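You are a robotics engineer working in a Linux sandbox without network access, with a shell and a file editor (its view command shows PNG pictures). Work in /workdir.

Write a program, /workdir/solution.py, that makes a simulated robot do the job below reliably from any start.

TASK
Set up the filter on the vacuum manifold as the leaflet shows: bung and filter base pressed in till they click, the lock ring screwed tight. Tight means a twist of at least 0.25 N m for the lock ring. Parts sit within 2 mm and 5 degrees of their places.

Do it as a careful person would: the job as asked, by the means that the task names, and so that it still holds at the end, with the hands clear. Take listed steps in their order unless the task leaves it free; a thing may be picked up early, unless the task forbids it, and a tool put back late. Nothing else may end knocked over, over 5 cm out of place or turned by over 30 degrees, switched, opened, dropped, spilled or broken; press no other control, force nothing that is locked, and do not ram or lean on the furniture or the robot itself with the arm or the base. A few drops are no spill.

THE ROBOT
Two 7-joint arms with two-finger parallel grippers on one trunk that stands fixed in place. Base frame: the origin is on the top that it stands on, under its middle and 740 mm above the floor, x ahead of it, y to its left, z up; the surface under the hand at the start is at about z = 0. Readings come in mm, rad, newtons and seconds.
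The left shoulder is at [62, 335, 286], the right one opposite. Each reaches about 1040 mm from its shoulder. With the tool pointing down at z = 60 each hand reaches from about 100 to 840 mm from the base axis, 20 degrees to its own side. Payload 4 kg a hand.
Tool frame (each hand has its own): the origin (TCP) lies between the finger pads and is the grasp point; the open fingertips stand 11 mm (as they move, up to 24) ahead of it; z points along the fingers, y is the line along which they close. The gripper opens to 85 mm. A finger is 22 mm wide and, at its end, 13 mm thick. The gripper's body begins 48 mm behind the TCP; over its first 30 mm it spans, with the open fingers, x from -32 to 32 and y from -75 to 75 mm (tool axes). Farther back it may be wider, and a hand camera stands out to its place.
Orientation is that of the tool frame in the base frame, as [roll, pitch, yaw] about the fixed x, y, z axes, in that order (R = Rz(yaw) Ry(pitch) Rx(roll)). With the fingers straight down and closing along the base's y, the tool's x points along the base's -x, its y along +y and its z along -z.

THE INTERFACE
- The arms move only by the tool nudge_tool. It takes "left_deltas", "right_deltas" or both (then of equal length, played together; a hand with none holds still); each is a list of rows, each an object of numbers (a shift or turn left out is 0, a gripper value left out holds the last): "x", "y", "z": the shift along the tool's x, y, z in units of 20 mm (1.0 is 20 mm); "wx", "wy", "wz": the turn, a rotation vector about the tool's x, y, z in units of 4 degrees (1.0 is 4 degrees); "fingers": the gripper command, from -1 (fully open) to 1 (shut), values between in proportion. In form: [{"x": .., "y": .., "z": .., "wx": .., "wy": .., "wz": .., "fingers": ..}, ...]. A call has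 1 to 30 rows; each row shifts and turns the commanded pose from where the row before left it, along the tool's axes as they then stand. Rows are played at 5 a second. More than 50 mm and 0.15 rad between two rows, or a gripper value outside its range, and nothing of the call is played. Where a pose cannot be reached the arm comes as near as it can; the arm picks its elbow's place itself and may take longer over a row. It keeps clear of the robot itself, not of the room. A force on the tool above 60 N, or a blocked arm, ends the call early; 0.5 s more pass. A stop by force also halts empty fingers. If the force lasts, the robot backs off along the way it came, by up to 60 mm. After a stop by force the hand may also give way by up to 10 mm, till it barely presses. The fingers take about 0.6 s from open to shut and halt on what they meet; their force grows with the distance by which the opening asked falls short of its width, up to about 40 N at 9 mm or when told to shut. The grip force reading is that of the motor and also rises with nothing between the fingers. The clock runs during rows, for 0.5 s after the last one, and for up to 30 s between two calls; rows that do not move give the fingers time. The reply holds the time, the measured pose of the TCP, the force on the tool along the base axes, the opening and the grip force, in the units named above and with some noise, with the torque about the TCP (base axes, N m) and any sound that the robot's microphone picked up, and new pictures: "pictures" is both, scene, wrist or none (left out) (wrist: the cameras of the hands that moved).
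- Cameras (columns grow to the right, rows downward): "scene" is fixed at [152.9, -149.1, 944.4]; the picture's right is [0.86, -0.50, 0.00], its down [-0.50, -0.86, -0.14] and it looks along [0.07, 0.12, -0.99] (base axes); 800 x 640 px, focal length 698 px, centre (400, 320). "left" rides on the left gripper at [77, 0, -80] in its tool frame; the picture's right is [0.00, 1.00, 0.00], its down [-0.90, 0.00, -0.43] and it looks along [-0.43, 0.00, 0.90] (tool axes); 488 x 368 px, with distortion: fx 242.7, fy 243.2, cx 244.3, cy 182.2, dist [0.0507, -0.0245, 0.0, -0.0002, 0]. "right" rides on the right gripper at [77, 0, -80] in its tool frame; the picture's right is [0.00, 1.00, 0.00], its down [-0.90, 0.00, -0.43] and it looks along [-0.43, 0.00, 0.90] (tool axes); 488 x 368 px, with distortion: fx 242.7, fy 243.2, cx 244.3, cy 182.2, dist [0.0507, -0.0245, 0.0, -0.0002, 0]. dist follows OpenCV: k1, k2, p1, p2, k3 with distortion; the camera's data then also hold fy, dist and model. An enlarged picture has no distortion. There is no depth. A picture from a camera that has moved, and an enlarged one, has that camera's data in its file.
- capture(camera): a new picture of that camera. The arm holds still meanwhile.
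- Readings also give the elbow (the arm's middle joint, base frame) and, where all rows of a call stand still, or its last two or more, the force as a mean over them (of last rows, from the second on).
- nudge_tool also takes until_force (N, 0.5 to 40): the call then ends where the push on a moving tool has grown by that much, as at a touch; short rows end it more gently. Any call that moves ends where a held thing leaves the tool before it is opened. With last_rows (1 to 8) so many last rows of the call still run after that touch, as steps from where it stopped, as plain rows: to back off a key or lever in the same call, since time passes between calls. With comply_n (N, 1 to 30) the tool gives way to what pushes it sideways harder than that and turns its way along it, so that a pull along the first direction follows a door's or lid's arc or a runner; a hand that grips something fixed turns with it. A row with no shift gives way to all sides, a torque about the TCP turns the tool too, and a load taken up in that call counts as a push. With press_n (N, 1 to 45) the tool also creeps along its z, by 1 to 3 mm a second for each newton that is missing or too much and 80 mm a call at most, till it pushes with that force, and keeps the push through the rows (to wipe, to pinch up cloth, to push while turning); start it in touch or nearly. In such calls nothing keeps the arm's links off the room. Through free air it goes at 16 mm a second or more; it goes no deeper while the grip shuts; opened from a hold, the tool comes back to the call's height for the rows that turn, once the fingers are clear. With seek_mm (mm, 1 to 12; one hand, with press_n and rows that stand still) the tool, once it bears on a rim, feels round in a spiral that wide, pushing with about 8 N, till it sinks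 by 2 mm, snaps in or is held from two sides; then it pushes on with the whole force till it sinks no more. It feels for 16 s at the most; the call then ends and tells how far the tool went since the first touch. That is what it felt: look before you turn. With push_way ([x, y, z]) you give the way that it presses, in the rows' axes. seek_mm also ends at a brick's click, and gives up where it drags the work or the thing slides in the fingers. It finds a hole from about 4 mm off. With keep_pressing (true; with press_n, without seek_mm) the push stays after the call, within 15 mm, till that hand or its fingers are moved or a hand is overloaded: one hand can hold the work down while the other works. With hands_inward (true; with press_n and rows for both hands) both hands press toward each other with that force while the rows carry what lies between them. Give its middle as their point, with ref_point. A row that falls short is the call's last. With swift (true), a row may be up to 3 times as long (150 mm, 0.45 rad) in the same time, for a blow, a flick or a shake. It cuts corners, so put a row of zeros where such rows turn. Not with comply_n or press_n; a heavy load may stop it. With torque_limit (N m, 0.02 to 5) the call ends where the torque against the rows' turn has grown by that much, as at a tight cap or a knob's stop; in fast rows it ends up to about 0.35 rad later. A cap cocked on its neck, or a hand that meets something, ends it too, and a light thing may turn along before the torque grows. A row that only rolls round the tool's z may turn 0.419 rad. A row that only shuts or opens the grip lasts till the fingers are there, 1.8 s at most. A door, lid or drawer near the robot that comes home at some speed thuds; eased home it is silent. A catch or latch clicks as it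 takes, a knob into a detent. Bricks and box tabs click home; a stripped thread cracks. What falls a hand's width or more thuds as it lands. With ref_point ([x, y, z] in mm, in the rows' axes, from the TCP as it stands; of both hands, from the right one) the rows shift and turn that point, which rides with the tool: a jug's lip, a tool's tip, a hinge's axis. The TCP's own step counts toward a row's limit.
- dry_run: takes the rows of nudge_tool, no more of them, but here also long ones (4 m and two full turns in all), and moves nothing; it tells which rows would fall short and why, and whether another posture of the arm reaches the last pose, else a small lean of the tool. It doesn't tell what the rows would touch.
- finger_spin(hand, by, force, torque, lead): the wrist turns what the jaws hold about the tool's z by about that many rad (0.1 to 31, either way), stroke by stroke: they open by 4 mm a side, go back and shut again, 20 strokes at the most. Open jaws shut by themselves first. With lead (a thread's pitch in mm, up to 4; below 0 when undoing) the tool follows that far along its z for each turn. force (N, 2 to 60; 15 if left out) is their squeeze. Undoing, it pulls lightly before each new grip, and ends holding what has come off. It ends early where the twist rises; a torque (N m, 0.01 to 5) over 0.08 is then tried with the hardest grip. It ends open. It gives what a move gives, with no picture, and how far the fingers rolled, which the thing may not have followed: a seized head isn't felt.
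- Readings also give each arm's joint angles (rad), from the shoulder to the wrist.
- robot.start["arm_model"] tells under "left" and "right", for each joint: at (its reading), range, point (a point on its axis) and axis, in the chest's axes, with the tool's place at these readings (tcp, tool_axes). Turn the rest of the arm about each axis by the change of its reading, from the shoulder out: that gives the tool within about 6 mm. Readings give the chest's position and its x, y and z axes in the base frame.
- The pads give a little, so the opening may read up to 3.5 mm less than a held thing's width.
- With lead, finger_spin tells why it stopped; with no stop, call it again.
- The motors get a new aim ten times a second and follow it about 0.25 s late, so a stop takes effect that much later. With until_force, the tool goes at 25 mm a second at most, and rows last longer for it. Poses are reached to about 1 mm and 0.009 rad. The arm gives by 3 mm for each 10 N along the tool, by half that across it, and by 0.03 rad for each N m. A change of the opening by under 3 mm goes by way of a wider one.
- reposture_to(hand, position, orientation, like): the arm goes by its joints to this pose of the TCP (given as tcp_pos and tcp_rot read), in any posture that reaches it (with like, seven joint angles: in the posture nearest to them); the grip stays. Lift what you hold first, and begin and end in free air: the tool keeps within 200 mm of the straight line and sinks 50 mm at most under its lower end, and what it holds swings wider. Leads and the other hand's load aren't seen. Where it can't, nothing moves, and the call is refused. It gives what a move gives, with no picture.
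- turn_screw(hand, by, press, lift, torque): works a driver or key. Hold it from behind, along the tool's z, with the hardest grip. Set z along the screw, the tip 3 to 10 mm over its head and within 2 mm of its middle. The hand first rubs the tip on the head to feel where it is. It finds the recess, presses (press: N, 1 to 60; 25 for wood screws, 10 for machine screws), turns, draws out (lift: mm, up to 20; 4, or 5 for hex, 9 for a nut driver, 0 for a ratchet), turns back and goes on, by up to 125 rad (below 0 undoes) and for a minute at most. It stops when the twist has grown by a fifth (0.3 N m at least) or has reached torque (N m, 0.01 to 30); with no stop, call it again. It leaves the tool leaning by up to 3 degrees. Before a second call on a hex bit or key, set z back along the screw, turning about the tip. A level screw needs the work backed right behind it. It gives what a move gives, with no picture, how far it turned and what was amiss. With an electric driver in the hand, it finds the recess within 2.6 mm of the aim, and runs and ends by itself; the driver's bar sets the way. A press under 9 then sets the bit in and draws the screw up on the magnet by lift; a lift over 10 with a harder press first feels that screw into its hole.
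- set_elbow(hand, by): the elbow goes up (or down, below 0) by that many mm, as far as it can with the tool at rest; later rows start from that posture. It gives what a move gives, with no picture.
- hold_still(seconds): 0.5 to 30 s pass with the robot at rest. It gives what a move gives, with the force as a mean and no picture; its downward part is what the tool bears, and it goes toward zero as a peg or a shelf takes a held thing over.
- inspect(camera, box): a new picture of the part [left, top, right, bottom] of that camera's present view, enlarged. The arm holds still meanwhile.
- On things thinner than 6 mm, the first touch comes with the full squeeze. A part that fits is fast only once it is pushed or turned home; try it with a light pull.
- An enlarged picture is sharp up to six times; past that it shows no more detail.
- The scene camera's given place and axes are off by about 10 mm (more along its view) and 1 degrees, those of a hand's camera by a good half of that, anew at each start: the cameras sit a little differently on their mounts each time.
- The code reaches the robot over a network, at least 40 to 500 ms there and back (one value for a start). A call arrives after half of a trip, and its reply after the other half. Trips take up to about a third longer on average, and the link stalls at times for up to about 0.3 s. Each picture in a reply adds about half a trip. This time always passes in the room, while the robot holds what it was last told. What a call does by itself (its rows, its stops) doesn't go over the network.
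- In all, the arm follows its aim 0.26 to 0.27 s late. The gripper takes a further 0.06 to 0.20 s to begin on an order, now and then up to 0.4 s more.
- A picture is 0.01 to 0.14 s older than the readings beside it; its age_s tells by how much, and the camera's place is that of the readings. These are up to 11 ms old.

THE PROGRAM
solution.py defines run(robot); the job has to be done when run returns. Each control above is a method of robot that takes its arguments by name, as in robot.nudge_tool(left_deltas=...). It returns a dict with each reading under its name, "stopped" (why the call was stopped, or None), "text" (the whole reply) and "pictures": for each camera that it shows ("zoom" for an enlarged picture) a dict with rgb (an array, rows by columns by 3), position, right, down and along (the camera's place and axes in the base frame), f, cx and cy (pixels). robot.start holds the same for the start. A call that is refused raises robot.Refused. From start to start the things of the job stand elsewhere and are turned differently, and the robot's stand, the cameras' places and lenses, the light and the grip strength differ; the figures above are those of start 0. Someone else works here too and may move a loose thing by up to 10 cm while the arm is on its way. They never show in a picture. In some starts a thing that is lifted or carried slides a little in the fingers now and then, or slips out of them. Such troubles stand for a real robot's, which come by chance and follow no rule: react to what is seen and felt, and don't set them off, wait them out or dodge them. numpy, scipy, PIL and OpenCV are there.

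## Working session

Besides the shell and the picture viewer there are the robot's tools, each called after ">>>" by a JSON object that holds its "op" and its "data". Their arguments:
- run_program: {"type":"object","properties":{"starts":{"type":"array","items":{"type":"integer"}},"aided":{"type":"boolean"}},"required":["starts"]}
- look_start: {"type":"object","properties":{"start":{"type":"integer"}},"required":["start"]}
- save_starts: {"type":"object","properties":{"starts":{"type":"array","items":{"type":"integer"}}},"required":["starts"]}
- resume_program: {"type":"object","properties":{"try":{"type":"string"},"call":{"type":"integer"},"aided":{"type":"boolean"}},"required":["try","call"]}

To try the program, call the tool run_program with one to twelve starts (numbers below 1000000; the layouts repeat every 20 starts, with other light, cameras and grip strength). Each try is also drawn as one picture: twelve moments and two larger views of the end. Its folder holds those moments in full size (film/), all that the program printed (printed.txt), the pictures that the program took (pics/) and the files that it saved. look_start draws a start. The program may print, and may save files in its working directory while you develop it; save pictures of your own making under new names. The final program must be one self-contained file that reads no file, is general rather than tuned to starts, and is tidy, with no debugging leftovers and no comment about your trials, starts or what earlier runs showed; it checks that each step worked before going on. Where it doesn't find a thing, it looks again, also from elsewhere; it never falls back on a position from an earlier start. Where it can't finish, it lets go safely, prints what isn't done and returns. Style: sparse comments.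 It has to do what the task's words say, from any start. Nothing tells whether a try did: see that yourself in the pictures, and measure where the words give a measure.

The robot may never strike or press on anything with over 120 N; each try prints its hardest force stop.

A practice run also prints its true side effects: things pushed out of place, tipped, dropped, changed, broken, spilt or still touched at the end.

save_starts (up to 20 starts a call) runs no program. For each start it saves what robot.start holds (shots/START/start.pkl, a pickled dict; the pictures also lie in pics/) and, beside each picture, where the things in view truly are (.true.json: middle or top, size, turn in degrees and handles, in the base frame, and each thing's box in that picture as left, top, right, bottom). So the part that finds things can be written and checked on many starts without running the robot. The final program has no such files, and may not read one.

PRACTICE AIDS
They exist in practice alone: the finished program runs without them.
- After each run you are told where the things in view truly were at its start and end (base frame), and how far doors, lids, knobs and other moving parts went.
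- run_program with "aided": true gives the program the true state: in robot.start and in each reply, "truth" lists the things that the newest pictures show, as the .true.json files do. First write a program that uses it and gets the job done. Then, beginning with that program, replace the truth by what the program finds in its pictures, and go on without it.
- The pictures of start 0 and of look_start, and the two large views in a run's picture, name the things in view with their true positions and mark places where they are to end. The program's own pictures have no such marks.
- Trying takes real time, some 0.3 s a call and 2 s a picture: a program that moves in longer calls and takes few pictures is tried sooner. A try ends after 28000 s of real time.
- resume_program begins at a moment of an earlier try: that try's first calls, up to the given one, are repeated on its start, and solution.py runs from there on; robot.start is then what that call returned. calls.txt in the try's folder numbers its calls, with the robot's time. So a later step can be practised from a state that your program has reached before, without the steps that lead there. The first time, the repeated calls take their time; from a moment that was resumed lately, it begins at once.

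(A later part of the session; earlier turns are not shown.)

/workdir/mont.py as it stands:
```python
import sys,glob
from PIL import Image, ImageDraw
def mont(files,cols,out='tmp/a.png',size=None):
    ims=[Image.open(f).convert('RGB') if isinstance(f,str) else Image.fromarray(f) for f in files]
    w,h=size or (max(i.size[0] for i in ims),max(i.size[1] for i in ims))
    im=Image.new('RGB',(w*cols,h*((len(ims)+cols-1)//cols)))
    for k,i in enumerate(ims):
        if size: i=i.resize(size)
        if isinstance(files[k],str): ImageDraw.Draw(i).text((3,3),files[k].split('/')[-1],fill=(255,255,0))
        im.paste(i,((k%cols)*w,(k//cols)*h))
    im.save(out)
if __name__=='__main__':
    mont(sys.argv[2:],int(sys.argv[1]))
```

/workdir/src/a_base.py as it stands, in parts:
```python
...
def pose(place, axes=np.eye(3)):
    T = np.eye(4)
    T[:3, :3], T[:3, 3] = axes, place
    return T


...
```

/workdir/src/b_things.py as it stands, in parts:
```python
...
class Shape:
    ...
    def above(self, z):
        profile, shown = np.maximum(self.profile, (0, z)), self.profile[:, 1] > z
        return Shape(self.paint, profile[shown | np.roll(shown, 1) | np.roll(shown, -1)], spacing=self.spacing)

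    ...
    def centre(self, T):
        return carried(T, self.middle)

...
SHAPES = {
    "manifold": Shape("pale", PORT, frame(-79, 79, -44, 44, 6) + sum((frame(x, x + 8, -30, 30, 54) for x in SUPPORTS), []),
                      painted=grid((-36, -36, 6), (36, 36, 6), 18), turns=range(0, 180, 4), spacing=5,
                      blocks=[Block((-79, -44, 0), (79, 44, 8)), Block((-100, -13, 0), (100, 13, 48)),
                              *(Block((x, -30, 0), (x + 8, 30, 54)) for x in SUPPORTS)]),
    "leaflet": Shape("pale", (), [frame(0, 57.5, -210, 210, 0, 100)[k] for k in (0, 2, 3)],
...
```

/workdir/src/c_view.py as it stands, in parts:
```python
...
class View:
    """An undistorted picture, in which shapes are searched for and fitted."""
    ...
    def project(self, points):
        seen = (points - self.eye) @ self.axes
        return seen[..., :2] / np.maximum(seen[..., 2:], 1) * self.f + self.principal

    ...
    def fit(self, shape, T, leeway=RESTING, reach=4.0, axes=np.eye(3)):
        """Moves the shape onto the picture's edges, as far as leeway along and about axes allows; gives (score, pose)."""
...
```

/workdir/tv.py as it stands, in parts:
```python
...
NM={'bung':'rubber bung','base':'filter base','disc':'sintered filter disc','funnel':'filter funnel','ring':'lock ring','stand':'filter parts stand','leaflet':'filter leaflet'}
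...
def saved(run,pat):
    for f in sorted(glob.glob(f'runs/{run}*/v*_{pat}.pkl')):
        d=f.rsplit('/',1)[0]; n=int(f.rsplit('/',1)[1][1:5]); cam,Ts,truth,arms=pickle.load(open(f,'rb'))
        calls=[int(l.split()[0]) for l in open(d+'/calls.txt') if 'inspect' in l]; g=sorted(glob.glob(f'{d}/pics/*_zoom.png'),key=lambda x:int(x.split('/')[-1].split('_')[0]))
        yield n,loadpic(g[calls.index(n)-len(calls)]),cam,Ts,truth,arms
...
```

```bash
cd /workdir && awk '/=== step; stack \[.bung.\]/{f=1} f' runs/035_start20/log.txt | cut -c1-220 | head -120
```

```text
[72 235s cpu107] === step; stack ['bung'] ['snap']
[72 235s cpu107]   plan right [ 430. -440.  410.] h30 t0 way [410] from q [ 1.08  0.56  0.31  1.77 -0.21  0.84  0.9 ] 0.6s
[73 242s cpu107] take base
[74 242s cpu108]    fit stand 0.84 [ 430.35 -157.08    0.  ] moved [ 2.11 -0.97  0.  ] tilt 0.0 ([428.0, -156.0, 19.0], 0)
[74 242s cpu108]    fit base 0.83 [ 298.78 -258.14   36.  ] moved [0.03 0.   0.  ] tilt 0.0 ([297.0, -256.0, 36.0], 0)
[74 242s cpu111]    search base 0.83 [ 298.77 -258.16   36.  ] tilt 0 2.8s ([297.0, -256.0, 36.0], 0)
[74 242s cpu111]    fit disc 0.75 [ 396.51 -166.87   42.  ] moved [ 2.18 -1.24  0.  ] tilt 0.0 ([395.0, -166.0, 42.0], 0)
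[74 242s cpu111]    fit funnel 0.64 [372.   174.27  42.5 ] moved [-1.57 -0.08  0.  ] tilt 0.0 ([373.0, 174.0, 43.0], 0)
[74 242s cpu111]    fit ring 0.82 [218.76  42.47  10.5 ] moved [ 0.01 -0.01  0.  ] tilt 0.0 ([219.0, 44.0, 11.0], 0)
[74 242s cpu111]   noticed ['stand', 'base', 'disc', 'funnel', 'ring']
[74 242s cpu115]   plan left [ 299. -258.  120.] h-90 t0 way [120] from q [-0.06  0.17  0.29  1.33 -0.04  1.64  0.34] 3.1s
[74 242s cpu116]   plan left [ 299. -258.  250.] h-90 t0 way [250] from q [-0.06  0.17  0.29  1.33 -0.04  1.64  0.34] 1.1s
[76 256s cpu116]    fit base 0.82 [ 296.25 -254.62   36.  ] moved [-2.52  3.53  0.  ] tilt 0.0 ([297.0, -256.0, 36.0], 0)
[76 256s cpu117]    search base 0.82 [ 296.27 -254.67   36.  ] tilt 0 1.2s ([297.0, -256.0, 36.0], 0)
[76 256s cpu117]    fit disc 0.75 [ 393.65 -164.93   42.  ] moved [-2.86  1.95 -0.  ] tilt 0.0 ([395.0, -166.0, 42.0], 0)
[76 256s cpu117]    fit funnel 0.25 [374.15 173.71  42.5 ] moved [ 2.15 -0.56 -0.  ] tilt 0.0 ([373.0, 174.0, 43.0], 0)
[76 256s cpu119]    search funnel 0.26 [ 296.08 -257.61   42.5 ] tilt 180 1.5s ([373.0, 174.0, 43.0], 0)
[76 256s cpu119]    fit ring 0.54 [219.66  44.75  10.5 ] moved [ 0.9   2.28 -0.  ] tilt 0.0 ([219.0, 44.0, 11.0], 0)
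[76 256s cpu119]    fit stand 0.77 [ 427.43 -155.01    0.  ] moved [-2.92  2.06 -0.  ] tilt 0.0 ([428.0, -156.0, 19.0], 0)
[76 256s cpu119]   noticed ['base', 'disc', 'ring', 'stand']
[76 256s cpu121]   plan left [ 296. -255.  120.] h-90 t0 way [120] from q [ 1.07  0.89 -0.36  0.71  0.28  1.58  0.27] 2.3s
[78 265s cpu122]    fit base 0.82 [ 296.63 -254.05   36.  ] moved [0.37 0.57 0.  ] tilt 0.0 ([297.0, -256.0, 36.0], 0)
[83 274s cpu122]   fingers left 0 -> 46.8 44.0 at [ 297.3 -253.9   72.5] F [0.26 0.21 0.1 ] 0.0s
[85 277s cpu122] put_on left
[85 277s cpu123]   plan left [350. -30. 195.] h-75 t0 way [195] from q [ 1.04  0.92 -0.35  0.95  0.29  1.32  0.23] 1.3s
[88 283s cpu124]    fit base 0.71 [349.87 -30.75 159.01] moved [-0.16 -0.04  0.31] tilt 0.2 ([351.0, -33.0, 159.0], 0)
[88 283s cpu124]    fit base 0.38 [349.88 -30.75 157.12] moved [-0.14 -0.04  0.42] tilt 0.2 ([351.0, -33.0, 159.0], 0)
[88 283s cpu124]    fit base 0.33 [349.83 -30.76 154.59] moved [-0.19 -0.05 -0.12] tilt 0.2 ([351.0, -33.0, 159.0], 0)
[88 283s cpu124]    fit base 0.37 [349.86 -30.76 152.84] moved [-0.16 -0.04  0.13] tilt 0.2 ([351.0, -33.0, 159.0], 0)
[88 283s cpu124]    fit base 0.30 [349.87 -30.75 151.69] moved [-0.15 -0.04  0.99] tilt 0.2 ([351.0, -33.0, 159.0], 0)
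[88 283s cpu124]    fit base 0.30 [349.84 -30.77 148.61] moved [-0.18 -0.05 -0.1 ] tilt 0.2 ([351.0, -33.0, 159.0], 0)
[88 283s cpu124]   gauge base foot [ 0.01  0.   72.5 ] -> [ 0.    0.16 72.19] turned 0.0
[94 293s cpu124]    ! ["stopped in row 3 (left hand): the force on the tool changed by as much as was asked; the commanded pose now lies on the row's line, as far along as th"]
[94 293s cpu124]      shift [  0.   0. -12.] -> [349.9 -30.2 150.5] [-0.4  0.2 -0.8] STOP
[95 295s cpu124]      shift [-0.2   0.02 -0.7 ] -> [349.8 -30.1 150.3] [-0.12  0.41 -0.09] 
[96 296s cpu124]    ! ["stopped in row 3 (left hand): the force on the tool changed by as much as was asked; the commanded pose now lies on the row's line, as far along as th"]
[96 296s cpu124]      shift [ -0.   0. -12.] -> [349.8 -30.  150.2] [ 0.3 -0.4  0.5] STOP
[97 298s cpu124]      shift [-0.  -0.  -0.7] -> [349.7 -30.  150.1] [-0.15  0.71 -0.16] 
[98 299s cpu124]    ! ["stopped in row 3 (left hand): the force on the tool changed by as much as was asked; the commanded pose now lies on the row's line, as far along as th"]
[98 299s cpu124]      shift [ -0.14   0.14 -12.  ] -> [349.7 -29.8 150. ] [-0.2  0.2 -0.4] STOP
[99 300s cpu124]      shift [-0.   0.  -0.7] -> [349.7 -29.8 149.9] [-0.08  0.33 -0.33] 
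[100 302s cpu124]    ! ["stopped in row 3 (left hand): the force on the tool changed by as much as was asked; the commanded pose now lies on the row's line, as far along as th"]
[100 302s cpu124]      shift [ -0.   0. -12.] -> [349.6 -29.5 149.7] [ 0.5 -0.4 -0.1] STOP
[101 303s cpu124]      shift [ 0.  -0.  -0.7] -> [349.6 -29.5 149.6] [-0.11  0.51 -0.06] 
[102 305s cpu124]    ! ["stopped in row 2 (left hand): the force on the tool changed by as much as was asked; the commanded pose now lies on the row's line, as far along as th"]
[102 305s cpu124]      shift [ -0.12   0.1  -12.  ] -> [349.6 -29.4 149.5] [0.1 0.3 0.6] STOP
[103 306s cpu124]      shift [-0.   0.  -0.7] -> [349.6 -29.3 149.4] [-0.29  0.56  0.1 ] 
[104 308s cpu124]      shift [-0.17  0.11 -0.7 ] -> [349.6 -29.1 148.9] [-0.31  0.95  1.49] 
[105 309s cpu124]      shift [-0.17  0.2  -0.7 ] -> [349.3 -28.6 148.1] [-0.1   1.12  1.92] 
[106 311s cpu124]      shift [-0.12  0.25 -0.7 ] -> [349.  -28.6 147.6] [0.25 2.38 2.51] 
[107 312s cpu124]      shift [-0.04  0.56 -0.7 ] -> [348.9 -28.2 145.7] [ 0.41  1.42 -0.35] 
[108 316s cpu124]      shift [  0.     0.32 -12.  ] -> [349.2 -27.9 133.3] [-0.03  0.11 -0.92] 
[109 318s cpu124]    ! ["stopped in row 8 (left hand): the force on the tool changed by as much as was asked; the commanded pose now lies on the row's line, as far along as th"]
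[109 318s cpu124]      shift [-0.   -0.   -8.11] -> [349.1 -28.5 129.2] [ 0.5  0.9 -0.6] STOP
[110 320s cpu124]      shift [ 0.03  0.19 -0.7 ] -> [349.1 -28.4 128.8] [-0.3   0.74  0.94] 
[111 322s cpu124]      shift [-0.17  0.15 -0.7 ] -> [349.1 -28.4 128.7] [0.03 0.21 1.2 ] 
[112 323s cpu124]      shift [-0.   0.  -0.7] -> [349.3 -28.2 128.5] [-0.05  0.35  2.59] 
[113 325s cpu124]    ! ['heard: snap']
[113 325s cpu124]      shift [-0.   0.  -0.7] -> [349.3 -27.8 127.9] [-0.3   1.24  2.79] 
[114 326s cpu124]      shift [-0.17  0.28 -0.7 ] -> [349.4 -27.8 127.9] [-0.2   1.08  2.97] 
[115 328s cpu124]      shift [-0.15  0.24 -0.7 ] -> [349.4 -27.8 127.9] [-0.54  1.27  4.9 ] 
[116 329s cpu124]      shift [-0.23  0.29 -0.7 ] -> [349.3 -27.7 127.9] [0.07 0.36 5.82] 
[117 331s cpu124]      shift [-0.   0.  -0.7] -> [349.3 -27.7 127.9] [0.07 0.88 7.85] 
[117 331s cpu124]   sink push 8.8 at [349.3 -27.7 127.9] over 6.2 F [0.07 0.88 7.85] foot-axis [-0.52  1.97 55.71] 0.2s
[117 331s cpu124] let_go left
[118 332s cpu124]      shift [0.02 0.26 2.64] -> [349.2 -27.6 127.9] [ 1.88 -1.39  2.22] 
[119 335s cpu124]   fingers left 59 -> 59.7 0.0 at [349.3 -27.6 127.9] F [0.07 0.02 0.19] 0.0s
[120 336s cpu125]   plan left [362. -73. 173.] h-75 t0 way [173] from q [ 0.66  0.52 -0.34  1.67  0.2   0.98  0.24] 0.5s
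[122 339s cpu125]    fit base 0.34 [350.   -29.97  90.39] moved [-0.02  0.03  0.39] tilt 0.3 ([350.0, -30.0, 90.0], 0)
[122 339s cpu125]    fit base 0.69 [349.9  -29.86  92.03] moved [-0.11  0.13  0.03] tilt 0.7 ([350.0, -30.0, 90.0], 0)
[122 339s cpu125]    fit base 0.68 [349.9  -29.86  92.03] moved [-0.11  0.14 -1.97] tilt 0.7 ([350.0, -30.0, 90.0], 0)
[122 339s cpu125]    fit base 0.68 [349.91 -29.87  92.04] moved [-0.11  0.13 -3.96] tilt 0.7 ([350.0, -30.0, 90.0], 0)
[122 339s cpu125]    fit base 0.23 [349.91 -29.98  97.19] moved [-0.1   0.01 -0.81] tilt 0.2 ([350.0, -30.0, 90.0], 0)
[122 339s cpu125]    fit base 0.23 [349.9  -29.99  97.21] moved [-0.11  0.01 -2.79] tilt 0.2 ([350.0, -30.0, 90.0], 0)
[122 339s cpu125]   sits base False [ 0.07 -0.26  2.03] tilt 0.7 1.0s
[122 339s cpu125] FAILED in put_on the base doesn't sit right
[122 339s cpu125] === step; stack ['bung'] ['snap', 'snap']
[122 339s cpu126]   plan left [430. 440. 410.] h0 t0 way [410] from q [ 0.72  0.61 -0.33  1.5   0.21  1.07  0.21] 0.4s
[123 345s cpu126] take base
[124 345s cpu126]    fit stand 0.84 [ 430.35 -157.07    0.  ] moved [ 2.91 -2.06  0.  ] tilt 0.0 ([428.0, -156.0, 19.0], 0)
[124 345s cpu126]    fit base 0.72 [349.83 -29.5   92.03] moved [-0.07  0.36  0.  ] tilt 0.7 ([350.0, -30.0, 90.0], 0)
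[124 345s cpu128]    search base 0.52 [362.66 -32.93  36.  ] tilt 0 1.3s ([350.0, -30.0, 90.0], 0)
[124 345s cpu128]    fit disc 0.74 [ 396.59 -166.92   42.  ] moved [ 2.93 -1.99  0.  ] tilt 0.0 ([395.0, -166.0, 42.0], 0)
[124 345s cpu128]    fit funnel 0.64 [372.01 174.27  42.5 ] moved [ 0.02 -0.    0.  ] tilt 0.0 ([373.0, 174.0, 43.0], 0)
[124 345s cpu128]    fit ring 0.82 [218.75  42.46  10.5 ] moved [-0.91 -2.29  0.  ] tilt 0.0 ([219.0, 44.0, 11.0], 0)
[124 345s cpu128]   noticed ['stand', 'base', 'disc', 'funnel', 'ring']
[124 345s cpu129]   plan right [350. -29. 176.] h45 t0 way [176] from q [ 0.4   0.2   0.9   1.37 -0.16  1.64  0.99] 1.1s
[124 345s cpu129]   plan right [350. -30. 250.] h45 t0 way [250] from q [ 0.4   0.2   0.9   1.37 -0.16  1.64  0.99] 0.1s
[126 352s cpu129]    fit base 0.73 [351.04 -29.07  92.03] moved [1.21 0.43 0.  ] tilt 0.7 ([350.0, -30.0, 90.0], 0)
[126 352s cpu130]    search base 0.51 [325.22 -52.39  36.  ] tilt 180 0.7s ([350.0, -30.0, 90.0], 0)
[126 352s cpu130]    fit disc 0.76 [ 395.   -164.86   42.  ] moved [-1.59  2.06 -0.  ] tilt 0.0 ([395.0, -166.0, 42.0], 0)
[126 352s cpu131]    search funnel 0.24 [ 398.76 -136.06   42.5 ] tilt 180 0.8s ([373.0, 174.0, 43.0], 0)
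[126 352s cpu131]    fit ring 0.78 [219.86  44.59  10.5 ] moved [1.11 2.13 0.  ] tilt 0.0 ([219.0, 44.0, 11.0], 0)
[126 352s cpu131]    fit stand 0.79 [ 428.54 -155.57    0.  ] moved [-1.8  1.5 -0. ] tilt 0.0 ([428.0, -156.0, 19.0], 0)
[126 352s cpu131]   noticed ['base', 'disc', 'ring', 'stand']
[126 352s cpu132]   plan right [351. -29. 176.] h45 t0 way [176] from q [ 1.11  0.32  0.42  1.68 -0.14  1.17  0.13] 0.6s
[128 357s cpu132]    fit base 0.77 [351.28 -29.02  92.03] moved [ 0.24  0.05 -0.  ] tilt 0.7 ([350.0, -30.0, 90.0], 0)
[133 366s cpu132]    ! ['heard: pop']
[133 366s cpu132]   fingers right 0 -> 47.1 43.5 at [351.7 -28.7 128.5] F [-0.1  -0.17  0.2 ] 0.0s
[135 370s cpu132] put_on right
[135 370s cpu133]   plan right [350. -30. 195.] h22 t0 way [195] from q [ 1.2   0.38  0.54  1.75 -0.22  1.07 -0.19] 0.7s
[138 373s cpu133]    fit base 0.64 [350.22 -30.5  157.46] moved [ 0.03 -0.06 -1.46] tilt 0.3 ([349.0, -31.0, 157.0], 0)
[138 373s cpu133]    fit base 0.64 [350.21 -30.49 157.45] moved [ 0.03 -0.06  0.52] tilt 0.3 ([349.0, -31.0, 157.0], 0)
[138 373s cpu133]    fit base 0.36 [350.21 -30.5  155.83] moved [ 0.02 -0.07  0.9 ] tilt 0.3 ([349.0, -31.0, 157.0], 0)
[138 373s cpu133]    fit base 0.33 [350.22 -30.52 152.82] moved [ 0.04 -0.09 -0.11] tilt 0.3 ([349.0, -31.0, 157.0], 0)
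[138 373s cpu133]    fit base 0.30 [350.22 -30.51 151.05] moved [ 0.03 -0.07  0.13] tilt 0.3 ([349.0, -31.0, 157.0], 0)
[138 373s cpu133]    fit base 0.28 [350.2  -30.48 149.7 ] moved [ 0.02 -0.05  0.77] tilt 0.3 ([349.0, -31.0, 157.0], 0)
[138 373s cpu133]    fit base 0.28 [350.21 -30.51 146.85] moved [ 0.03 -0.07 -0.08] tilt 0.3 ([349.0, -31.0, 157.0], 0)
[138 373s cpu133]   gauge base foot [-0.81  0.   72.47] -> [-0.81  0.06 73.95] turned 0.0
[144 386s cpu133]      shift [  0.   0. -12.] -> [350.6 -29.9 142. ] [ 0.4   0.23 -1.06] 
[145 389s cpu133]      shift [  0.  -0. -12.] -> [350.7 -30.2 130.4] [ 1.35  0.92 -1.16] 
[146 391s cpu133]    ! ["stopped in row 3 (right hand): the force on the tool changed by as much as was asked; the commanded pose now lies on the row's line, as far along as t"]
[146 391s cpu133]      shift [ 0.34  0.15 -3.45] -> [351.  -30.  129.5] [0.4 0.9 0.6] STOP
[147 392s cpu133]      shift [ 0.11  0.14 -0.7 ] -> [351.  -29.9 129.5] [0.46 0.08 0.88] 
[148 394s cpu133]      shift [ 0.  -0.  -0.7] -> [350.9 -30.2 129.3] [1.08 0.81 2.18] 
[149 395s cpu133]      shift [ 0.28  0.12 -0.7 ] -> [350.9 -30.  128.6] [0.74 1.49 3.33] 
[150 397s cpu133]      shift [ 0.19  0.29 -0.7 ] -> [350.9 -30.  128.6] [0.92 1.02 3.57] 
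[151 398s cpu133]      shift [ 0.24  0.17 -0.7 ] -> [351.  -29.9 128.6] [0.73 0.58 5.27] 
[152 400s cpu133]      shift [ 0.19  0.06 -0.7 ] -> [351.1 -29.8 128.5] [-0.59 -0.85  8.2 ] 
[152 400s cpu133]   sink push 9.4 at [351.1 -29.8 128.5] over 5.0 F [-0.59 -0.85  8.2 ] foot-axis [ 0.61 -0.2  54.55] 0.0s
```

```bash
cd /workdir && for r in 035_start20 035_start36 033_start36; do grep -E "adjust_cameras|search manifold" runs/$r/log.txt | cut -c1-230; echo; done; awk '/=== step; stack \[.bung.\]/{exit} /take bung/{f=1} f' runs/035_start20/log.txt | cut -c1-200
```

```text
[7 18s cpu30]    search manifold 0.57 [373.65 -45.4   33.  ] tilt 0 17.9s 
[9 48s cpu33]    search manifold 0.66 [355.2  -31.32  33.  ] tilt 0 2.6s 
[10 48s cpu36]   adjust_cameras [356.7  -31.26  66.  ] miss [0.] [0. 0. 0.] [0. 0. 0.] [0. 0. 0.] [0. 0. 0.] 0.1s
[12 59s cpu39]   adjust_cameras [350.56 -30.94  66.  ] miss [0. 0.] [3.7  3.23 0.72] [-0.14  0.16  0.06] [0. 0. 0.] [0. 0. 0.] 0.2s
[14 64s cpu42]   adjust_cameras [350.29 -30.13  66.  ] miss [0.   0.01 0.01] [ 1.73  4.55 -4.83] [-0.2   0.43  0.32] [0. 0. 0.] [0. 0. 0.] 0.1s
[16 71s cpu45]   adjust_cameras [350.29 -29.94  66.  ] miss [0.01 0.02 0.02 0.01] [ 2.6   4.47 -5.73] [-0.27  0.22  0.37] [0. 0. 0.] [0. 0. 0.] 0.2s
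[18 78s cpu48]   adjust_cameras [350.04 -29.95  66.  ] miss [0.06 0.07 0.07 0.16 0.09] [ 2.88  3.69 -6.79] [-0.48  0.2   0.28] [0. 0. 0.] [0. 0. 0.] 0.2s
[20 84s cpu51]   adjust_cameras [350.04 -29.96  66.  ] miss [0.14 0.12 0.05 0.12 0.08 0.05] [ 3.11  3.71 -7.02] [-0.47  0.13  0.36] [0. 0. 0.] [0. 0. 0.] 0.2s
[25 100s cpu56]   adjust_cameras [350.04 -29.96  66.  ] miss [0.14 0.12 0.05 0.12 0.08 0.05 0.  ] [ 3.11  3.71 -7.02] [-0.47  0.13  0.36] [ 0.21 -1.69 -0.39] [0.08 0.01 0.  ] 0.3s
[29 112s cpu60]   adjust_cameras [350.05 -29.96  66.  ] miss [0.13 0.12 0.04 0.12 0.09 0.05 0.02 0.02] [ 3.12  3.71 -7.  ] [-0.47  0.12  0.37] [  0.53   1.07 -13.59] [ 0.01 -0.03 -0.06] 0.5s
[31 118s cpu63]   adjust_cameras [350.07 -29.96  66.  ] miss [0.13 0.12 0.02 0.12 0.11 0.05 0.07 0.05 0.02] [ 3.15  3.73 -6.96] [-0.46  0.11  0.39] [  3.02  -0.42 -12.93] [-0.24 -0.52 -0.07] 0.5s
[33 125s cpu67]   adjust_cameras [350.01 -29.98  66.  ] miss [0.15 0.12 0.08 0.11 0.06 0.05 0.02 0.04 0.07 0.08] [ 3.06  3.69 -7.05] [-0.47  0.15  0.34] [  3.73  -0.97 -13.93] [-0.41 -0.67 -0.13] 0.6s
[35 132s cpu70]   adjust_cameras [350.01 -29.98  66.  ] miss [0.15 0.12 0.08 0.11 0.06 0.05 0.03 0.04 0.07 0.09 0.01] [ 3.06  3.69 -7.06] [-0.48  0.15  0.34] [  3.72  -0.94 -13.9 ] [-0.4  -0.67 -0.13] 0.6s
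[37 138s cpu74]   adjust_cameras [350.01 -29.99  66.  ] miss [0.15 0.13 0.08 0.11 0.08 0.05 0.11 0.01 0.11 0.15 0.02 0.11] [ 3.05  3.71 -7.01] [-0.47  0.15  0.33] [  3.84  -0.61 -13.49] [-0.31 -0.7  -0.03] 0.5s

[7 19s cpu26]    search manifold 0.69 [351.9   73.39  33.  ] tilt 0 16.3s 
[12 48s cpu30]   adjust_cameras [358.35  69.93  66.  ] miss [0.] [-0.  0.  0.] [0. 0. 0.] [0. 0. 0.] [0. 0. 0.] 0.1s
[14 56s cpu33]   adjust_cameras [350.56  68.74  66.  ] miss [0. 0.] [5.06 4.   1.03] [-0.17  0.2   0.09] [0. 0. 0.] [0. 0. 0.] 0.2s
[16 62s cpu36]   adjust_cameras [350.3   69.85  66.  ] miss [0.   0.01 0.01] [ 4.3   7.62 -5.02] [ 0.05  0.28 -0.08] [0. 0. 0.] [0. 0. 0.] 0.2s
[18 69s cpu39]   adjust_cameras [349.93  70.07  66.  ] miss [0.02 0.03 0.03 0.03] [ 5.27  6.12 -6.71] [-0.41  0.18 -0.35] [0. 0. 0.] [0. 0. 0.] 0.2s
[22 83s cpu44]   adjust_cameras [349.96  70.    66.  ] miss [0.02 0.02 0.06 0.1  0.07] [ 5.08  6.05 -6.63] [-0.41  0.22 -0.38] [0. 0. 0.] [0. 0. 0.] 0.2s
[24 89s cpu47]   adjust_cameras [349.99  69.98  66.  ] miss [0.1  0.03 0.1  0.11 0.05 0.06] [ 5.39  5.97 -6.92] [-0.42  0.12 -0.31] [0. 0. 0.] [0. 0. 0.] 0.3s
[27 103s cpu51]   adjust_cameras [349.99  69.98  66.  ] miss [0.1  0.03 0.1  0.11 0.05 0.06 0.  ] [ 5.39  5.97 -6.92] [-0.42  0.12 -0.31] [0.38 1.11 0.26] [-0.05  0.02  0.  ] 0.3s
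[29 110s cpu54]   adjust_cameras [350.    69.98  66.  ] miss [0.1  0.03 0.1  0.11 0.05 0.06 0.01 0.01] [ 5.4   5.98 -6.91] [-0.42  0.12 -0.31] [ 0.52  2.14 -3.51] [-0.03 -0.03  0.06] 0.3s
[31 115s cpu58]   adjust_cameras [349.98  69.97  66.  ] miss [0.1  0.03 0.08 0.11 0.06 0.07 0.03 0.02 0.02] [ 5.37  5.96 -6.95] [-0.43  0.13 -0.32] [-2.87  3.3  -4.44] [0.15 0.65 0.15] 0.4s
[33 123s cpu61]   adjust_cameras [349.93  69.99  66.  ] miss [0.12 0.02 0.04 0.11 0.11 0.09 0.11 0.1  0.07 0.09] [ 5.35  5.9  -7.09] [-0.45  0.14 -0.33] [-2.22  3.16 -5.63] [0.07 0.47 0.19] 0.3s
[35 130s cpu64]   adjust_cameras [349.93  70.    66.  ] miss [0.11 0.01 0.05 0.1  0.12 0.1  0.1  0.09 0.07 0.1  0.04] [ 5.37  5.89 -7.12] [-0.46  0.14 -0.32] [-2.31  3.25 -5.49] [0.09 0.49 0.19] 0.3s
[37 136s cpu68]   adjust_cameras [349.93  70.03  66.  ] miss [0.11 0.   0.08 0.09 0.14 0.1  0.29 0.07 0.09 0.03 0.05 0.17] [ 5.41  5.86 -7.17] [-0.47  0.12 -0.31] [-2.39  2.82 -6.17] [-0.05  0.51  0.05] 0.5s

[7 18s cpu14]    search manifold 0.63 [351.75  73.37  33.  ] tilt 0 8.4s 
[9 33s cpu16]    search manifold 0.60 [358.19  73.07  33.  ] tilt 0 1.9s 
[10 33s cpu17]   adjust_cameras [357.87  69.95  66.  ] miss [0.] [-0.  0.  0.] [0. 0. 0.] [0. 0. 0.] [0. 0. 0.] 0.0s
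[12 40s cpu18]   adjust_cameras [350.34  68.55  66.  ] miss [0. 0.] [5.04 3.76 0.89] [-0.16  0.2   0.09] [0. 0. 0.] [0. 0. 0.] 0.1s
[14 44s cpu18]   adjust_cameras [350.1   69.49  66.  ] miss [0.   0.01 0.01] [ 4.39  7.14 -4.62] [ 0.07  0.27 -0.09] [0. 0. 0.] [0. 0. 0.] 0.1s
[16 48s cpu19]   adjust_cameras [349.96  70.    66.  ] miss [0.03 0.02 0.02 0.03] [ 6.76  6.17 -7.64] [-0.36 -0.26 -0.17] [0. 0. 0.] [0. 0. 0.] 0.2s
[18 53s cpu20]   adjust_cameras [350.14  70.29  66.  ] miss [0.25 0.22 0.02 0.23 0.28] [ 7.15  7.5  -6.63] [-0.06 -0.43  0.08] [0. 0. 0.] [0. 0. 0.] 0.1s
[20 56s cpu21]   adjust_cameras [350.19  70.36  66.  ] miss [0.31 0.36 0.1  0.37 0.23 0.22] [ 6.79  6.92 -7.03] [-0.25 -0.32 -0.2 ] [0. 0. 0.] [0. 0. 0.] 0.2s
[25 72s cpu23]   adjust_cameras [350.19  70.36  66.  ] miss [0.31 0.36 0.1  0.37 0.23 0.22 0.  ] [ 6.79  6.92 -7.03] [-0.25 -0.32 -0.2 ] [0.53 0.91 0.1 ] [-0.04  0.02  0.01] 0.1s
[27 75s cpu24]   adjust_cameras [350.19  70.36  66.  ] miss [0.31 0.36 0.1  0.37 0.23 0.22 0.01 0.01] [ 6.78  6.92 -7.03] [-0.25 -0.32 -0.2 ] [-1.2   3.32 -6.52] [ 0.12  0.11 -0.06] 0.1s
[29 80s cpu25]   adjust_cameras [350.19  70.34  66.  ] miss [0.32 0.34 0.09 0.36 0.27 0.22 0.02 0.05 0.04] [ 6.73  6.89 -7.04] [-0.26 -0.3  -0.22] [-2.17  3.48 -5.07] [ 0.19  0.41 -0.18] 0.2s
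[31 85s cpu26]   adjust_cameras [350.19  70.21  66.  ] miss [0.37 0.23 0.1  0.29 0.47 0.24 0.01 0.11 0.09 0.13] [ 6.46  6.72 -7.02] [-0.29 -0.21 -0.29] [-1.16  3.49 -5.89] [0.22 0.14 0.03] 0.2s
[33 88s cpu27]   adjust_cameras [350.12  70.22  66.  ] miss [0.33 0.25 0.13 0.28 0.47 0.25 0.08 0.02 0.25 0.26 0.07] [ 6.49  6.6  -7.23] [-0.32 -0.21 -0.31] [-2.79  2.79 -5.12] [-0.04  0.65 -0.46] 0.2s

[38 146s cpu74] take bung
[39 146s cpu84]    search stand 0.84 [ 430.36 -157.07    0.  ] tilt 0 8.9s ([428.0, -156.0, 19.0], 0)
[39 146s cpu86]    search bung 0.79 [423.5   -3.95  15.  ] tilt 0 2.0s ([423.0, -4.0, 15.0], 0)
[39 146s cpu90]    search base 0.83 [ 298.75 -258.15   36.  ] tilt 0 3.3s ([297.0, -256.0, 36.0], 0)
[39 146s cpu91]    search disc 0.75 [ 407.54 -174.93    4.  ] tilt 0 1.0s ([395.0, -166.0, 42.0], 0)
[39 146s cpu94]    search funnel 0.64 [371.96 174.25  42.5 ] tilt 0 3.2s ([373.0, 174.0, 43.0], 0)
[39 146s cpu95]    search ring 0.82 [218.75  42.48  10.5 ] tilt 0 1.1s ([219.0, 44.0, 11.0], 0)
[39 146s cpu95]   noticed ['stand', 'bung', 'base', 'disc', 'funnel', 'ring']
[39 146s cpu97]   plan right [423.  -4.  78.] h180 t0 way [78] from q [ 0.16  0.18  0.58  1.36 -0.1   1.64  1.45] 1.5s
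[39 146s cpu97]   plan right [423.  -4. 250.] h180 t0 way [250] from q [ 0.16  0.18  0.58  1.36 -0.1   1.64  1.45] 0.4s
[41 174s cpu97]    fit bung 0.82 [422.99  -3.83  15.  ] moved [-0.51  0.12  0.  ] tilt 0.0 ([423.0, -4.0, 15.0], 0)
[41 174s cpu98]    search bung 0.82 [422.96  -3.8   15.  ] tilt 0 1.1s ([423.0, -4.0, 15.0], 0)
[41 174s cpu100]    search base 0.31 [379.3   -1.71  36.  ] tilt 180 1.6s ([297.0, -256.0, 36.0], 0)
[41 174s cpu100]    fit disc 0.21 [ 405.51 -177.13    4.  ] moved [-2.03 -2.2   0.  ] tilt 0.0 ([395.0, -166.0, 42.0], 0)
[41 174s cpu101]    search disc 0.77 [ 394.34 -165.64   42.  ] tilt 0 0.7s ([395.0, -166.0, 42.0], 0)
[41 174s cpu101]    fit funnel 0.65 [373.57 174.35  42.5 ] moved [ 1.61  0.09 -0.  ] tilt 0.0 ([373.0, 174.0, 43.0], 0)
[41 174s cpu101]    fit stand 0.80 [ 428.24 -156.11    0.  ] moved [-2.12  0.96 -0.  ] tilt 0.0 ([428.0, -156.0, 19.0], 0)
[41 174s cpu101]   noticed ['bung', 'disc', 'funnel', 'stand']
[41 174s cpu102]   plan right [423.  -4.  78.] h180 t0 way [78] from q [ 0.69  0.47 -0.06  1.43  0.03  1.24  2.39] 0.6s
[43 182s cpu102]    fit bung 0.86 [422.88  -3.8   15.  ] moved [-0.08  0.    0.  ] tilt 0.0 ([423.0, -4.0, 15.0], 0)
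[48 191s cpu102]   fingers right 0 -> 34.0 43.8 at [422.3  -3.3  42.1] F [-0.04  0.07  0.14] 0.0s
[50 194s cpu102] put_on right
[50 194s cpu104]   plan right [350. -29. 153.] h90 t0 way [153, 153, 153] from q [ 0.71  0.61 -0.03  1.62  0.02  0.91  2.39] 2.2s
[53 202s cpu105]    fit bung 0.71 [349.83 -30.57 125.16] moved [ 0.08  0.01 -1.14] tilt 0.3 ([350.0, -30.0, 126.0], 0)
[53 202s cpu105]    fit bung 0.72 [349.83 -30.58 125.14] moved [0.08 0.   0.84] tilt 0.3 ([350.0, -30.0, 126.0], 0)
[53 202s cpu105]    fit bung 0.71 [349.83 -30.58 125.13] moved [ 0.08 -0.    2.83] tilt 0.3 ([350.0, -30.0, 126.0], 0)
[53 202s cpu105]    fit bung 0.21 [349.74 -30.58 112.53] moved [-0.01  0.01 -1.77] tilt 0.3 ([350.0, -30.0, 126.0], 0)
[53 202s cpu105]   gauge bung foot [-0.67 -0.   42.1 ] -> [-0.66  0.09 43.26] turned 0.0
[59 215s cpu105]      shift [  0.   0. -12.] -> [350.1 -29.3  99.9] [ 0.02  0.26 -0.51] 
[60 218s cpu105]    ! ["stopped in row 12 (right hand): the force on the tool changed by as much as was asked; the commanded pose now lies on the row's line, as far along as "]
[60 218s cpu105]      shift [ 0.    0.   -9.64] -> [350.2 -29.6  91.2] [-0.24 -0.18  2.54] STOP
[61 220s cpu105]      shift [-0.   0.  -0.7] -> [350.3 -29.5  91. ] [-0.24 -0.1   2.04] 
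[62 221s cpu105]      shift [-0.   0.  -0.7] -> [350.2 -29.5  91. ] [0.18 0.08 2.68] 
[63 222s cpu105]    ! ['heard: snap']
[63 222s cpu105]      shift [ 0.   0.  -0.7] -> [350.2 -29.4  90.1] [-0.49 -0.14  3.03] 
[64 224s cpu105]      shift [-0.   0.  -0.7] -> [350.2 -29.4  90.1] [-0.6  -0.57  4.99] 
[65 226s cpu105]      shift [-0.  -0.  -0.7] -> [350.2 -29.4  90. ] [-1.02 -1.05  7.47] 
[66 227s cpu105]      shift [-0.22 -0.21 -0.7 ] -> [350.2 -29.4  90. ] [-1.04 -1.01  7.37] 
[67 229s cpu105]      shift [-0.23 -0.2  -0.7 ] -> [350.2 -29.4  90. ] [-0.17  0.19  8.82] 
[67 229s cpu105]   sink push 9.1 at [350.2 -29.4  90. ] over 3.2 F [-0.17  0.19  8.82] foot-axis [ 0.12  0.1  46.73] 0.1s
[67 229s cpu105] let_go right
[68 230s cpu105]      shift [-0.05  0.06  2.72] -> [350.2 -29.4  90. ] [1.3  1.76 2.89] 
[69 231s cpu105]   fingers right 46 -> 45.8 0.0 at [349.4 -30.4  88.6] F [0.63 0.6  1.18] 0.0s
[70 233s cpu106]   plan right [350.  15. 122.] h90 t0 way [122] from q [ 1.03  0.48  0.33  1.87 -0.21  0.82  0.97] 0.8s
[72 235s cpu106]    fit bung 0.85 [350.12 -29.85  62.89] moved [ 0.11  0.14 -0.11] tilt 0.3 ([350.0, -30.0, 63.0], 0)
[72 235s cpu107]    fit bung 0.87 [350.12 -29.85  62.9 ] moved [ 0.1   0.15 -2.1 ] tilt 0.3 ([350.0, -30.0, 63.0], 0)
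[72 235s cpu107]   sits bung True [ 0.08  0.08 -0.1 ] tilt 0.3 1.3s
```

```bash
cd /workdir && ls runs/035_start36/v007* runs/035_start36/v008* runs/035_start20/v012*; python3 mont.py 3 runs/035_start36/v0077_notice.jpg runs/035_start36/v0079_base.jpg runs/035_start36/v0083_notice.jpg runs/035_start36/v0129_base.jpg runs/035_start20/v0122_base.jpg runs/035_start20/v0088_base.jpg
```

```text
runs/035_start20/v0122_base.jpg
runs/035_start20/v0122_base.pkl
runs/035_start20/v0124_notice.jpg
runs/035_start20/v0124_notice.pkl
runs/035_start20/v0126_notice.jpg
runs/035_start20/v0126_notice.pkl
runs/035_start20/v0128_base.jpg
runs/035_start20/v0128_base.pkl
runs/035_start36/v0073_bung.jpg
runs/035_start36/v0073_bung.pkl
runs/035_start36/v0075_notice.jpg
runs/035_start36/v0075_notice.pkl
runs/035_start36/v0077_notice.jpg
runs/035_start36/v0077_notice.pkl
runs/035_start36/v0079_base.jpg
runs/035_start36/v0079_base.pkl
runs/035_start36/v0081_notice.jpg
runs/035_start36/v0081_notice.pkl
runs/035_start36/v0083_notice.jpg
runs/035_start36/v0083_notice.pkl
runs/035_start36/v0085_base.jpg
runs/035_start36/v0085_base.pkl
```

View /workdir/tmp/a.png

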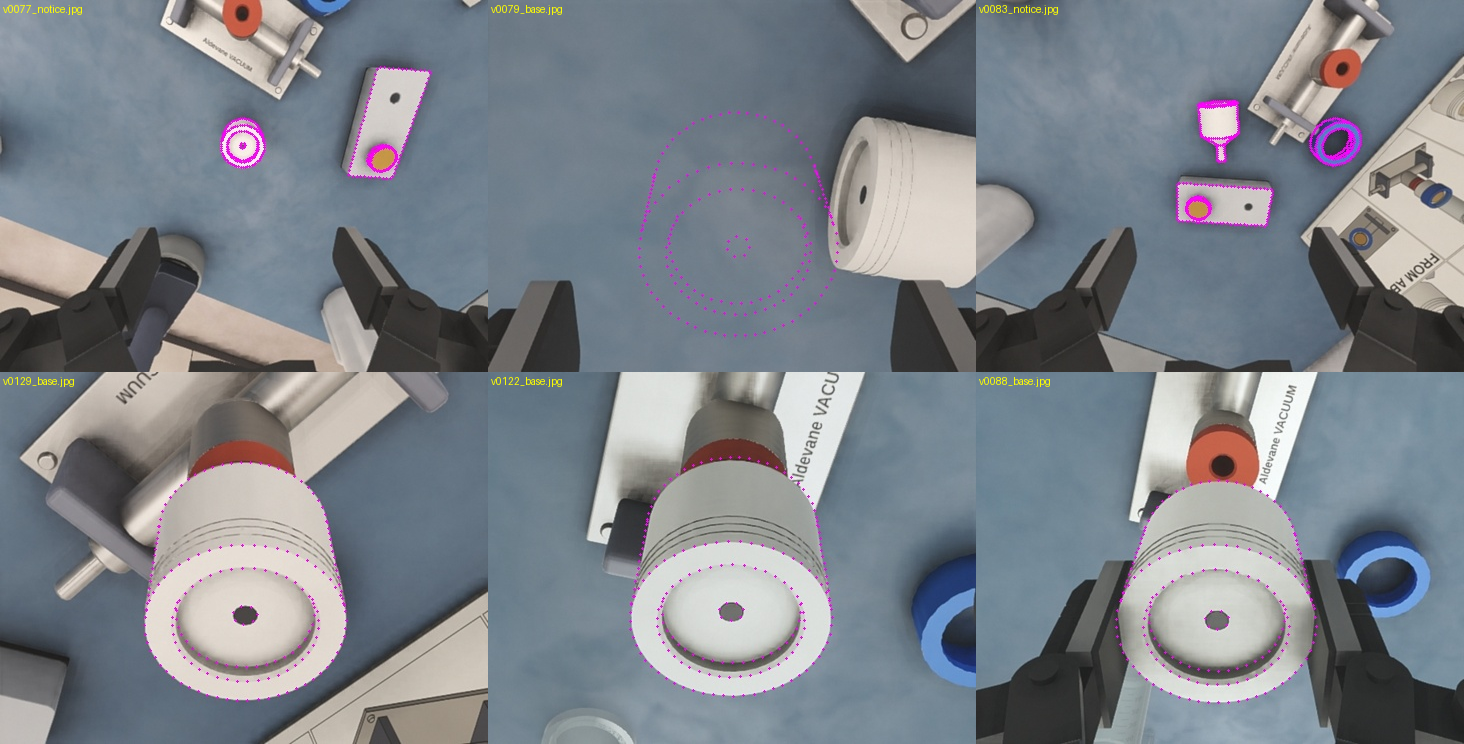

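```bash
cd /workdir && cat > t16.py <<'E'
from tv import *
run=sys.argv[1]
for pat in sys.argv[2:]:
  for n,pic,cam,Ts,truth,arms in saved(run,pat):
    v=View(pic,cam); out=f'{n} {pat} eye {v.eye.round()} age {pic.get("age_s")} '
    for nm in ('bung','base','ring','disc','funnel'):
        t=truth.get(NM[nm])
        if not t or t['tilt']>5: continue
        sh=SHAPES[nm]; T=pose(np.array(t['centre'])-sh.middle); u=v.project(sh.centre(T))
        if not ((u>0)&(u<v.size)).all(): continue
        if nm=='bung' and T[2,3]>40 and T[2,3]<50: sh=sh.above(18)
        s,F=v.fit(sh,T,reach=4)
        if s>0.35: out+=f'| {nm} {s:.2f} d {(F[:2,3]-T[:2,3]).round(1)} z{t["centre"][2]} '
    print(out)
E
export OMP_NUM_THREADS=1; python3 t16.py 035_start20 bung base notice | sort -n | head -40; grep "sits" runs/033*/log.txt
```

```text
7 notice eye [153.  20. 952.] age 0.102 
9 notice eye [408. -88. 334.] age 0.106 | bung 0.73 d [2.6 0.7] z15.0 | disc 0.36 d [3.2 4.6] z42.0 
39 notice eye [129.  36. 952.] age 0.1 | bung 0.79 d [0.5 0.1] z15.0 | base 0.83 d [ 1.8 -2.1] z36.0 | ring 0.82 d [-0.3 -1.5] z11.0 | disc 0.75 d [ 1.5 -0.9] z42.0 | funnel 0.63 d [-1.1  0.2] z43.0 
41 notice eye [341.  -0. 341.] age 0.104 | bung 0.82 d [-0.   0.2] z15.0 | disc 0.76 d [-0.7  0.4] z42.0 | funnel 0.64 d [ 0.5 -0. ] z43.0 
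43 bung eye [341.  -0. 169.] age 0.093 | bung 0.86 d [-0.1  0.2] z15.0 
53 bung eye [355.  54. 245.] age 0.103 | bung 0.73 d [-0.   0.2] z126.0 
72 bung eye [354.  98. 213.] age 0.109 | bung 0.85 d [0.2 0.3] z63.0 
74 notice eye [129.  36. 952.] age 0.109 | bung 0.68 d [-0. -0.] z63.0 | base 0.83 d [ 1.8 -2.1] z36.0 | ring 0.82 d [-0.3 -1.5] z11.0 | disc 0.75 d [ 1.5 -0.9] z42.0 | funnel 0.63 d [-1.1  0.2] z43.0 
76 notice eye [ 294. -333.  337.] age 0.081 | bung 0.76 d [-0.5  0.5] z63.0 | base 0.82 d [-0.7  1.3] z36.0 | ring 0.54 d [0.8 0.2] z11.0 | disc 0.76 d [-1.3  1.1] z42.0 
78 base eye [ 292. -329.  210.] age 0.108 | base 0.82 d [-0.4  2. ] z36.0 
88 base eye [ 366. -104.  284.] age 0.095 | bung 0.55 d [-1.   2.2] z63.0 | base 0.71 d [-1.2  2.4] z159.0 | ring 0.59 d [0.1 2. ] z11.0 
122 base eye [ 378. -147.  261.] age 0.08 | base 0.77 d [-0.7  2.3] z90.0 
124 notice eye [129.  36. 952.] age 0.092 | base 0.69 d [0.1 0.7] z90.0 | ring 0.82 d [-0.3 -1.5] z11.0 | disc 0.74 d [ 1.6 -0.9] z42.0 | funnel 0.63 d [-1.1  0.2] z43.0 
126 notice eye [411.  27. 341.] age 0.096 | base 0.71 d [0.5 0.9] z90.0 | ring 0.78 d [1.1 0.6] z11.0 | disc 0.76 d [0.  1.1] z42.0 
128 base eye [413.  28. 269.] age 0.082 | base 0.65 d [0.6 0.6] z90.0 
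138 base eye [430.  -2. 287.] age 0.096 | base 0.63 d [1.  0.5] z157.0 | ring 0.77 d [1.5 0.3] z11.0 
221 base eye [429.  -2. 289.] age 0.108 | base 0.62 d [0.9 0.8] z159.0 | ring 0.76 d [1.3 0.5] z11.0 
303 base eye [429.  -4. 289.] age 0.083 | base 0.64 d [1.  0.2] z159.0 | ring 0.76 d [1.4 0.3] z11.0 
396 base eye [429.  -4. 246.] age 0.085 | base 0.61 d [ 0.3 -0. ] z116.0 | ring 0.57 d [1.6 0.3] z11.0 
400 base eye [194. 202. 173.] age 0.091 | base 0.61 d [0.2 0.9] z42.0 
468 notice eye [129.  36. 952.] age 0.106 | base 0.81 d [-1.7 -0.3] z42.0 | ring 0.82 d [-0.3 -1.5] z11.0 | disc 0.75 d [ 1.5 -0.9] z42.0 | funnel 0.63 d [-1.1  0.2] z43.0 
470 notice eye [190. 215. 341.] age 0.084 | base 0.84 d [0.6 1.2] z42.0 | ring 0.82 d [0.9 0. ] z11.0 
472 base eye [186. 214. 211.] age 0.105 | base 0.72 d [0.4 1. ] z42.0 
474 notice eye [129.  36. 952.] age 0.1 | base 0.81 d [-1.7 -0.3] z42.0 | ring 0.82 d [-0.3 -1.5] z11.0 | disc 0.76 d [ 1.5 -0.9] z42.0 | funnel 0.64 d [-1.2  0.2] z43.0 
476 notice eye [205. 200. 339.] age 0.088 | base 0.83 d [0.8 0.9] z42.0 | ring 0.85 d [ 0.9 -0.2] z11.0 
478 base eye [204. 198. 212.] age 0.092 | base 0.74 d [0.5 1.2] z42.0 
480 notice eye [129.  36. 952.] age 0.086 | base 0.81 d [-1.7 -0.3] z42.0 | ring 0.82 d [-0.3 -1.5] z11.0 | disc 0.75 d [ 1.5 -0.9] z42.0 | funnel 0.63 d [-1.1  0.2] z43.0 
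482 notice eye [200. 198. 339.] age 0.082 | base 0.82 d [0.8 1.2] z42.0 | ring 0.84 d [1.  0.2] z11.0 
484 base eye [204. 201. 210.] age 0.111 | base 0.73 d [0.7 1.1] z42.0 
486 notice eye [129.  36. 952.] age 0.089 | base 0.81 d [-1.7 -0.3] z42.0 | ring 0.82 d [-0.3 -1.5] z11.0 | disc 0.76 d [ 1.5 -0.9] z42.0 | funnel 0.64 d [-1.1  0.2] z43.0 
488 notice eye [203. 199. 343.] age 0.086 | base 0.81 d [0.6 1.2] z42.0 | ring 0.84 d [0.8 0.1] z11.0 
490 base eye [203. 200. 211.] age 0.081 | base 0.76 d [0.7 1.2] z42.0 
492 notice eye [129.  36. 952.] age 0.088 | base 0.81 d [-1.7 -0.3] z42.0 | ring 0.82 d [-0.3 -1.5] z11.0 | disc 0.75 d [ 1.5 -0.9] z42.0 | funnel 0.64 d [-1.1  0.2] z43.0 
494 notice eye [187. 213. 338.] age 0.08 | base 0.84 d [0.5 1.4] z42.0 | ring 0.83 d [0.9 0.1] z11.0 
496 base eye [187. 213. 212.] age 0.092 | base 0.75 d [0.6 1.3] z42.0 
498 notice eye [129.  36. 952.] age 0.09 | base 0.82 d [-1.7 -0.3] z42.0 | ring 0.82 d [-0.3 -1.5] z11.0 | disc 0.75 d [ 1.5 -0.9] z42.0 | funnel 0.64 d [-1.1  0.2] z43.0 
500 notice eye [186. 214. 339.] age 0.111 | base 0.80 d [0.3 1.2] z42.0 | ring 0.82 d [ 0.7 -0. ] z11.0 
502 base eye [187. 213. 211.] age 0.109 | base 0.75 d [0.4 1.3] z42.0 
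504 notice eye [129.  36. 952.] age 0.11 | base 0.82 d [-1.7 -0.3] z42.0 | ring 0.82 d [-0.3 -1.5] z11.0 | disc 0.76 d [ 1.5 -0.9] z42.0 | funnel 0.63 d [-1.1  0.2] z43.0 
506 notice eye [186. 214. 342.] age 0.083 | base 0.84 d [0.6 1.5] z42.0 | ring 0.83 d [0.9 0.2] z11.0 
[87 235s cpu75]   sits bung True [-0.25 -0.55 -0.34] tilt 0.6 2.7s
[138 352s cpu104]   sits base True [ 0.03 -0.34  1.48] tilt 0.8 2.0s
[168 418s cpu119]   sits disc True [-1.06  0.46 -0.22] tilt 0.3 2.3s
[200 490s cpu134]   sits funnel True [-0.11  0.05  0.38] tilt 0.4 1.6s
[239 578s cpu143]   sits ring True [ 0.01 -0.78 -0.16] tilt 0.5 1.8s
```

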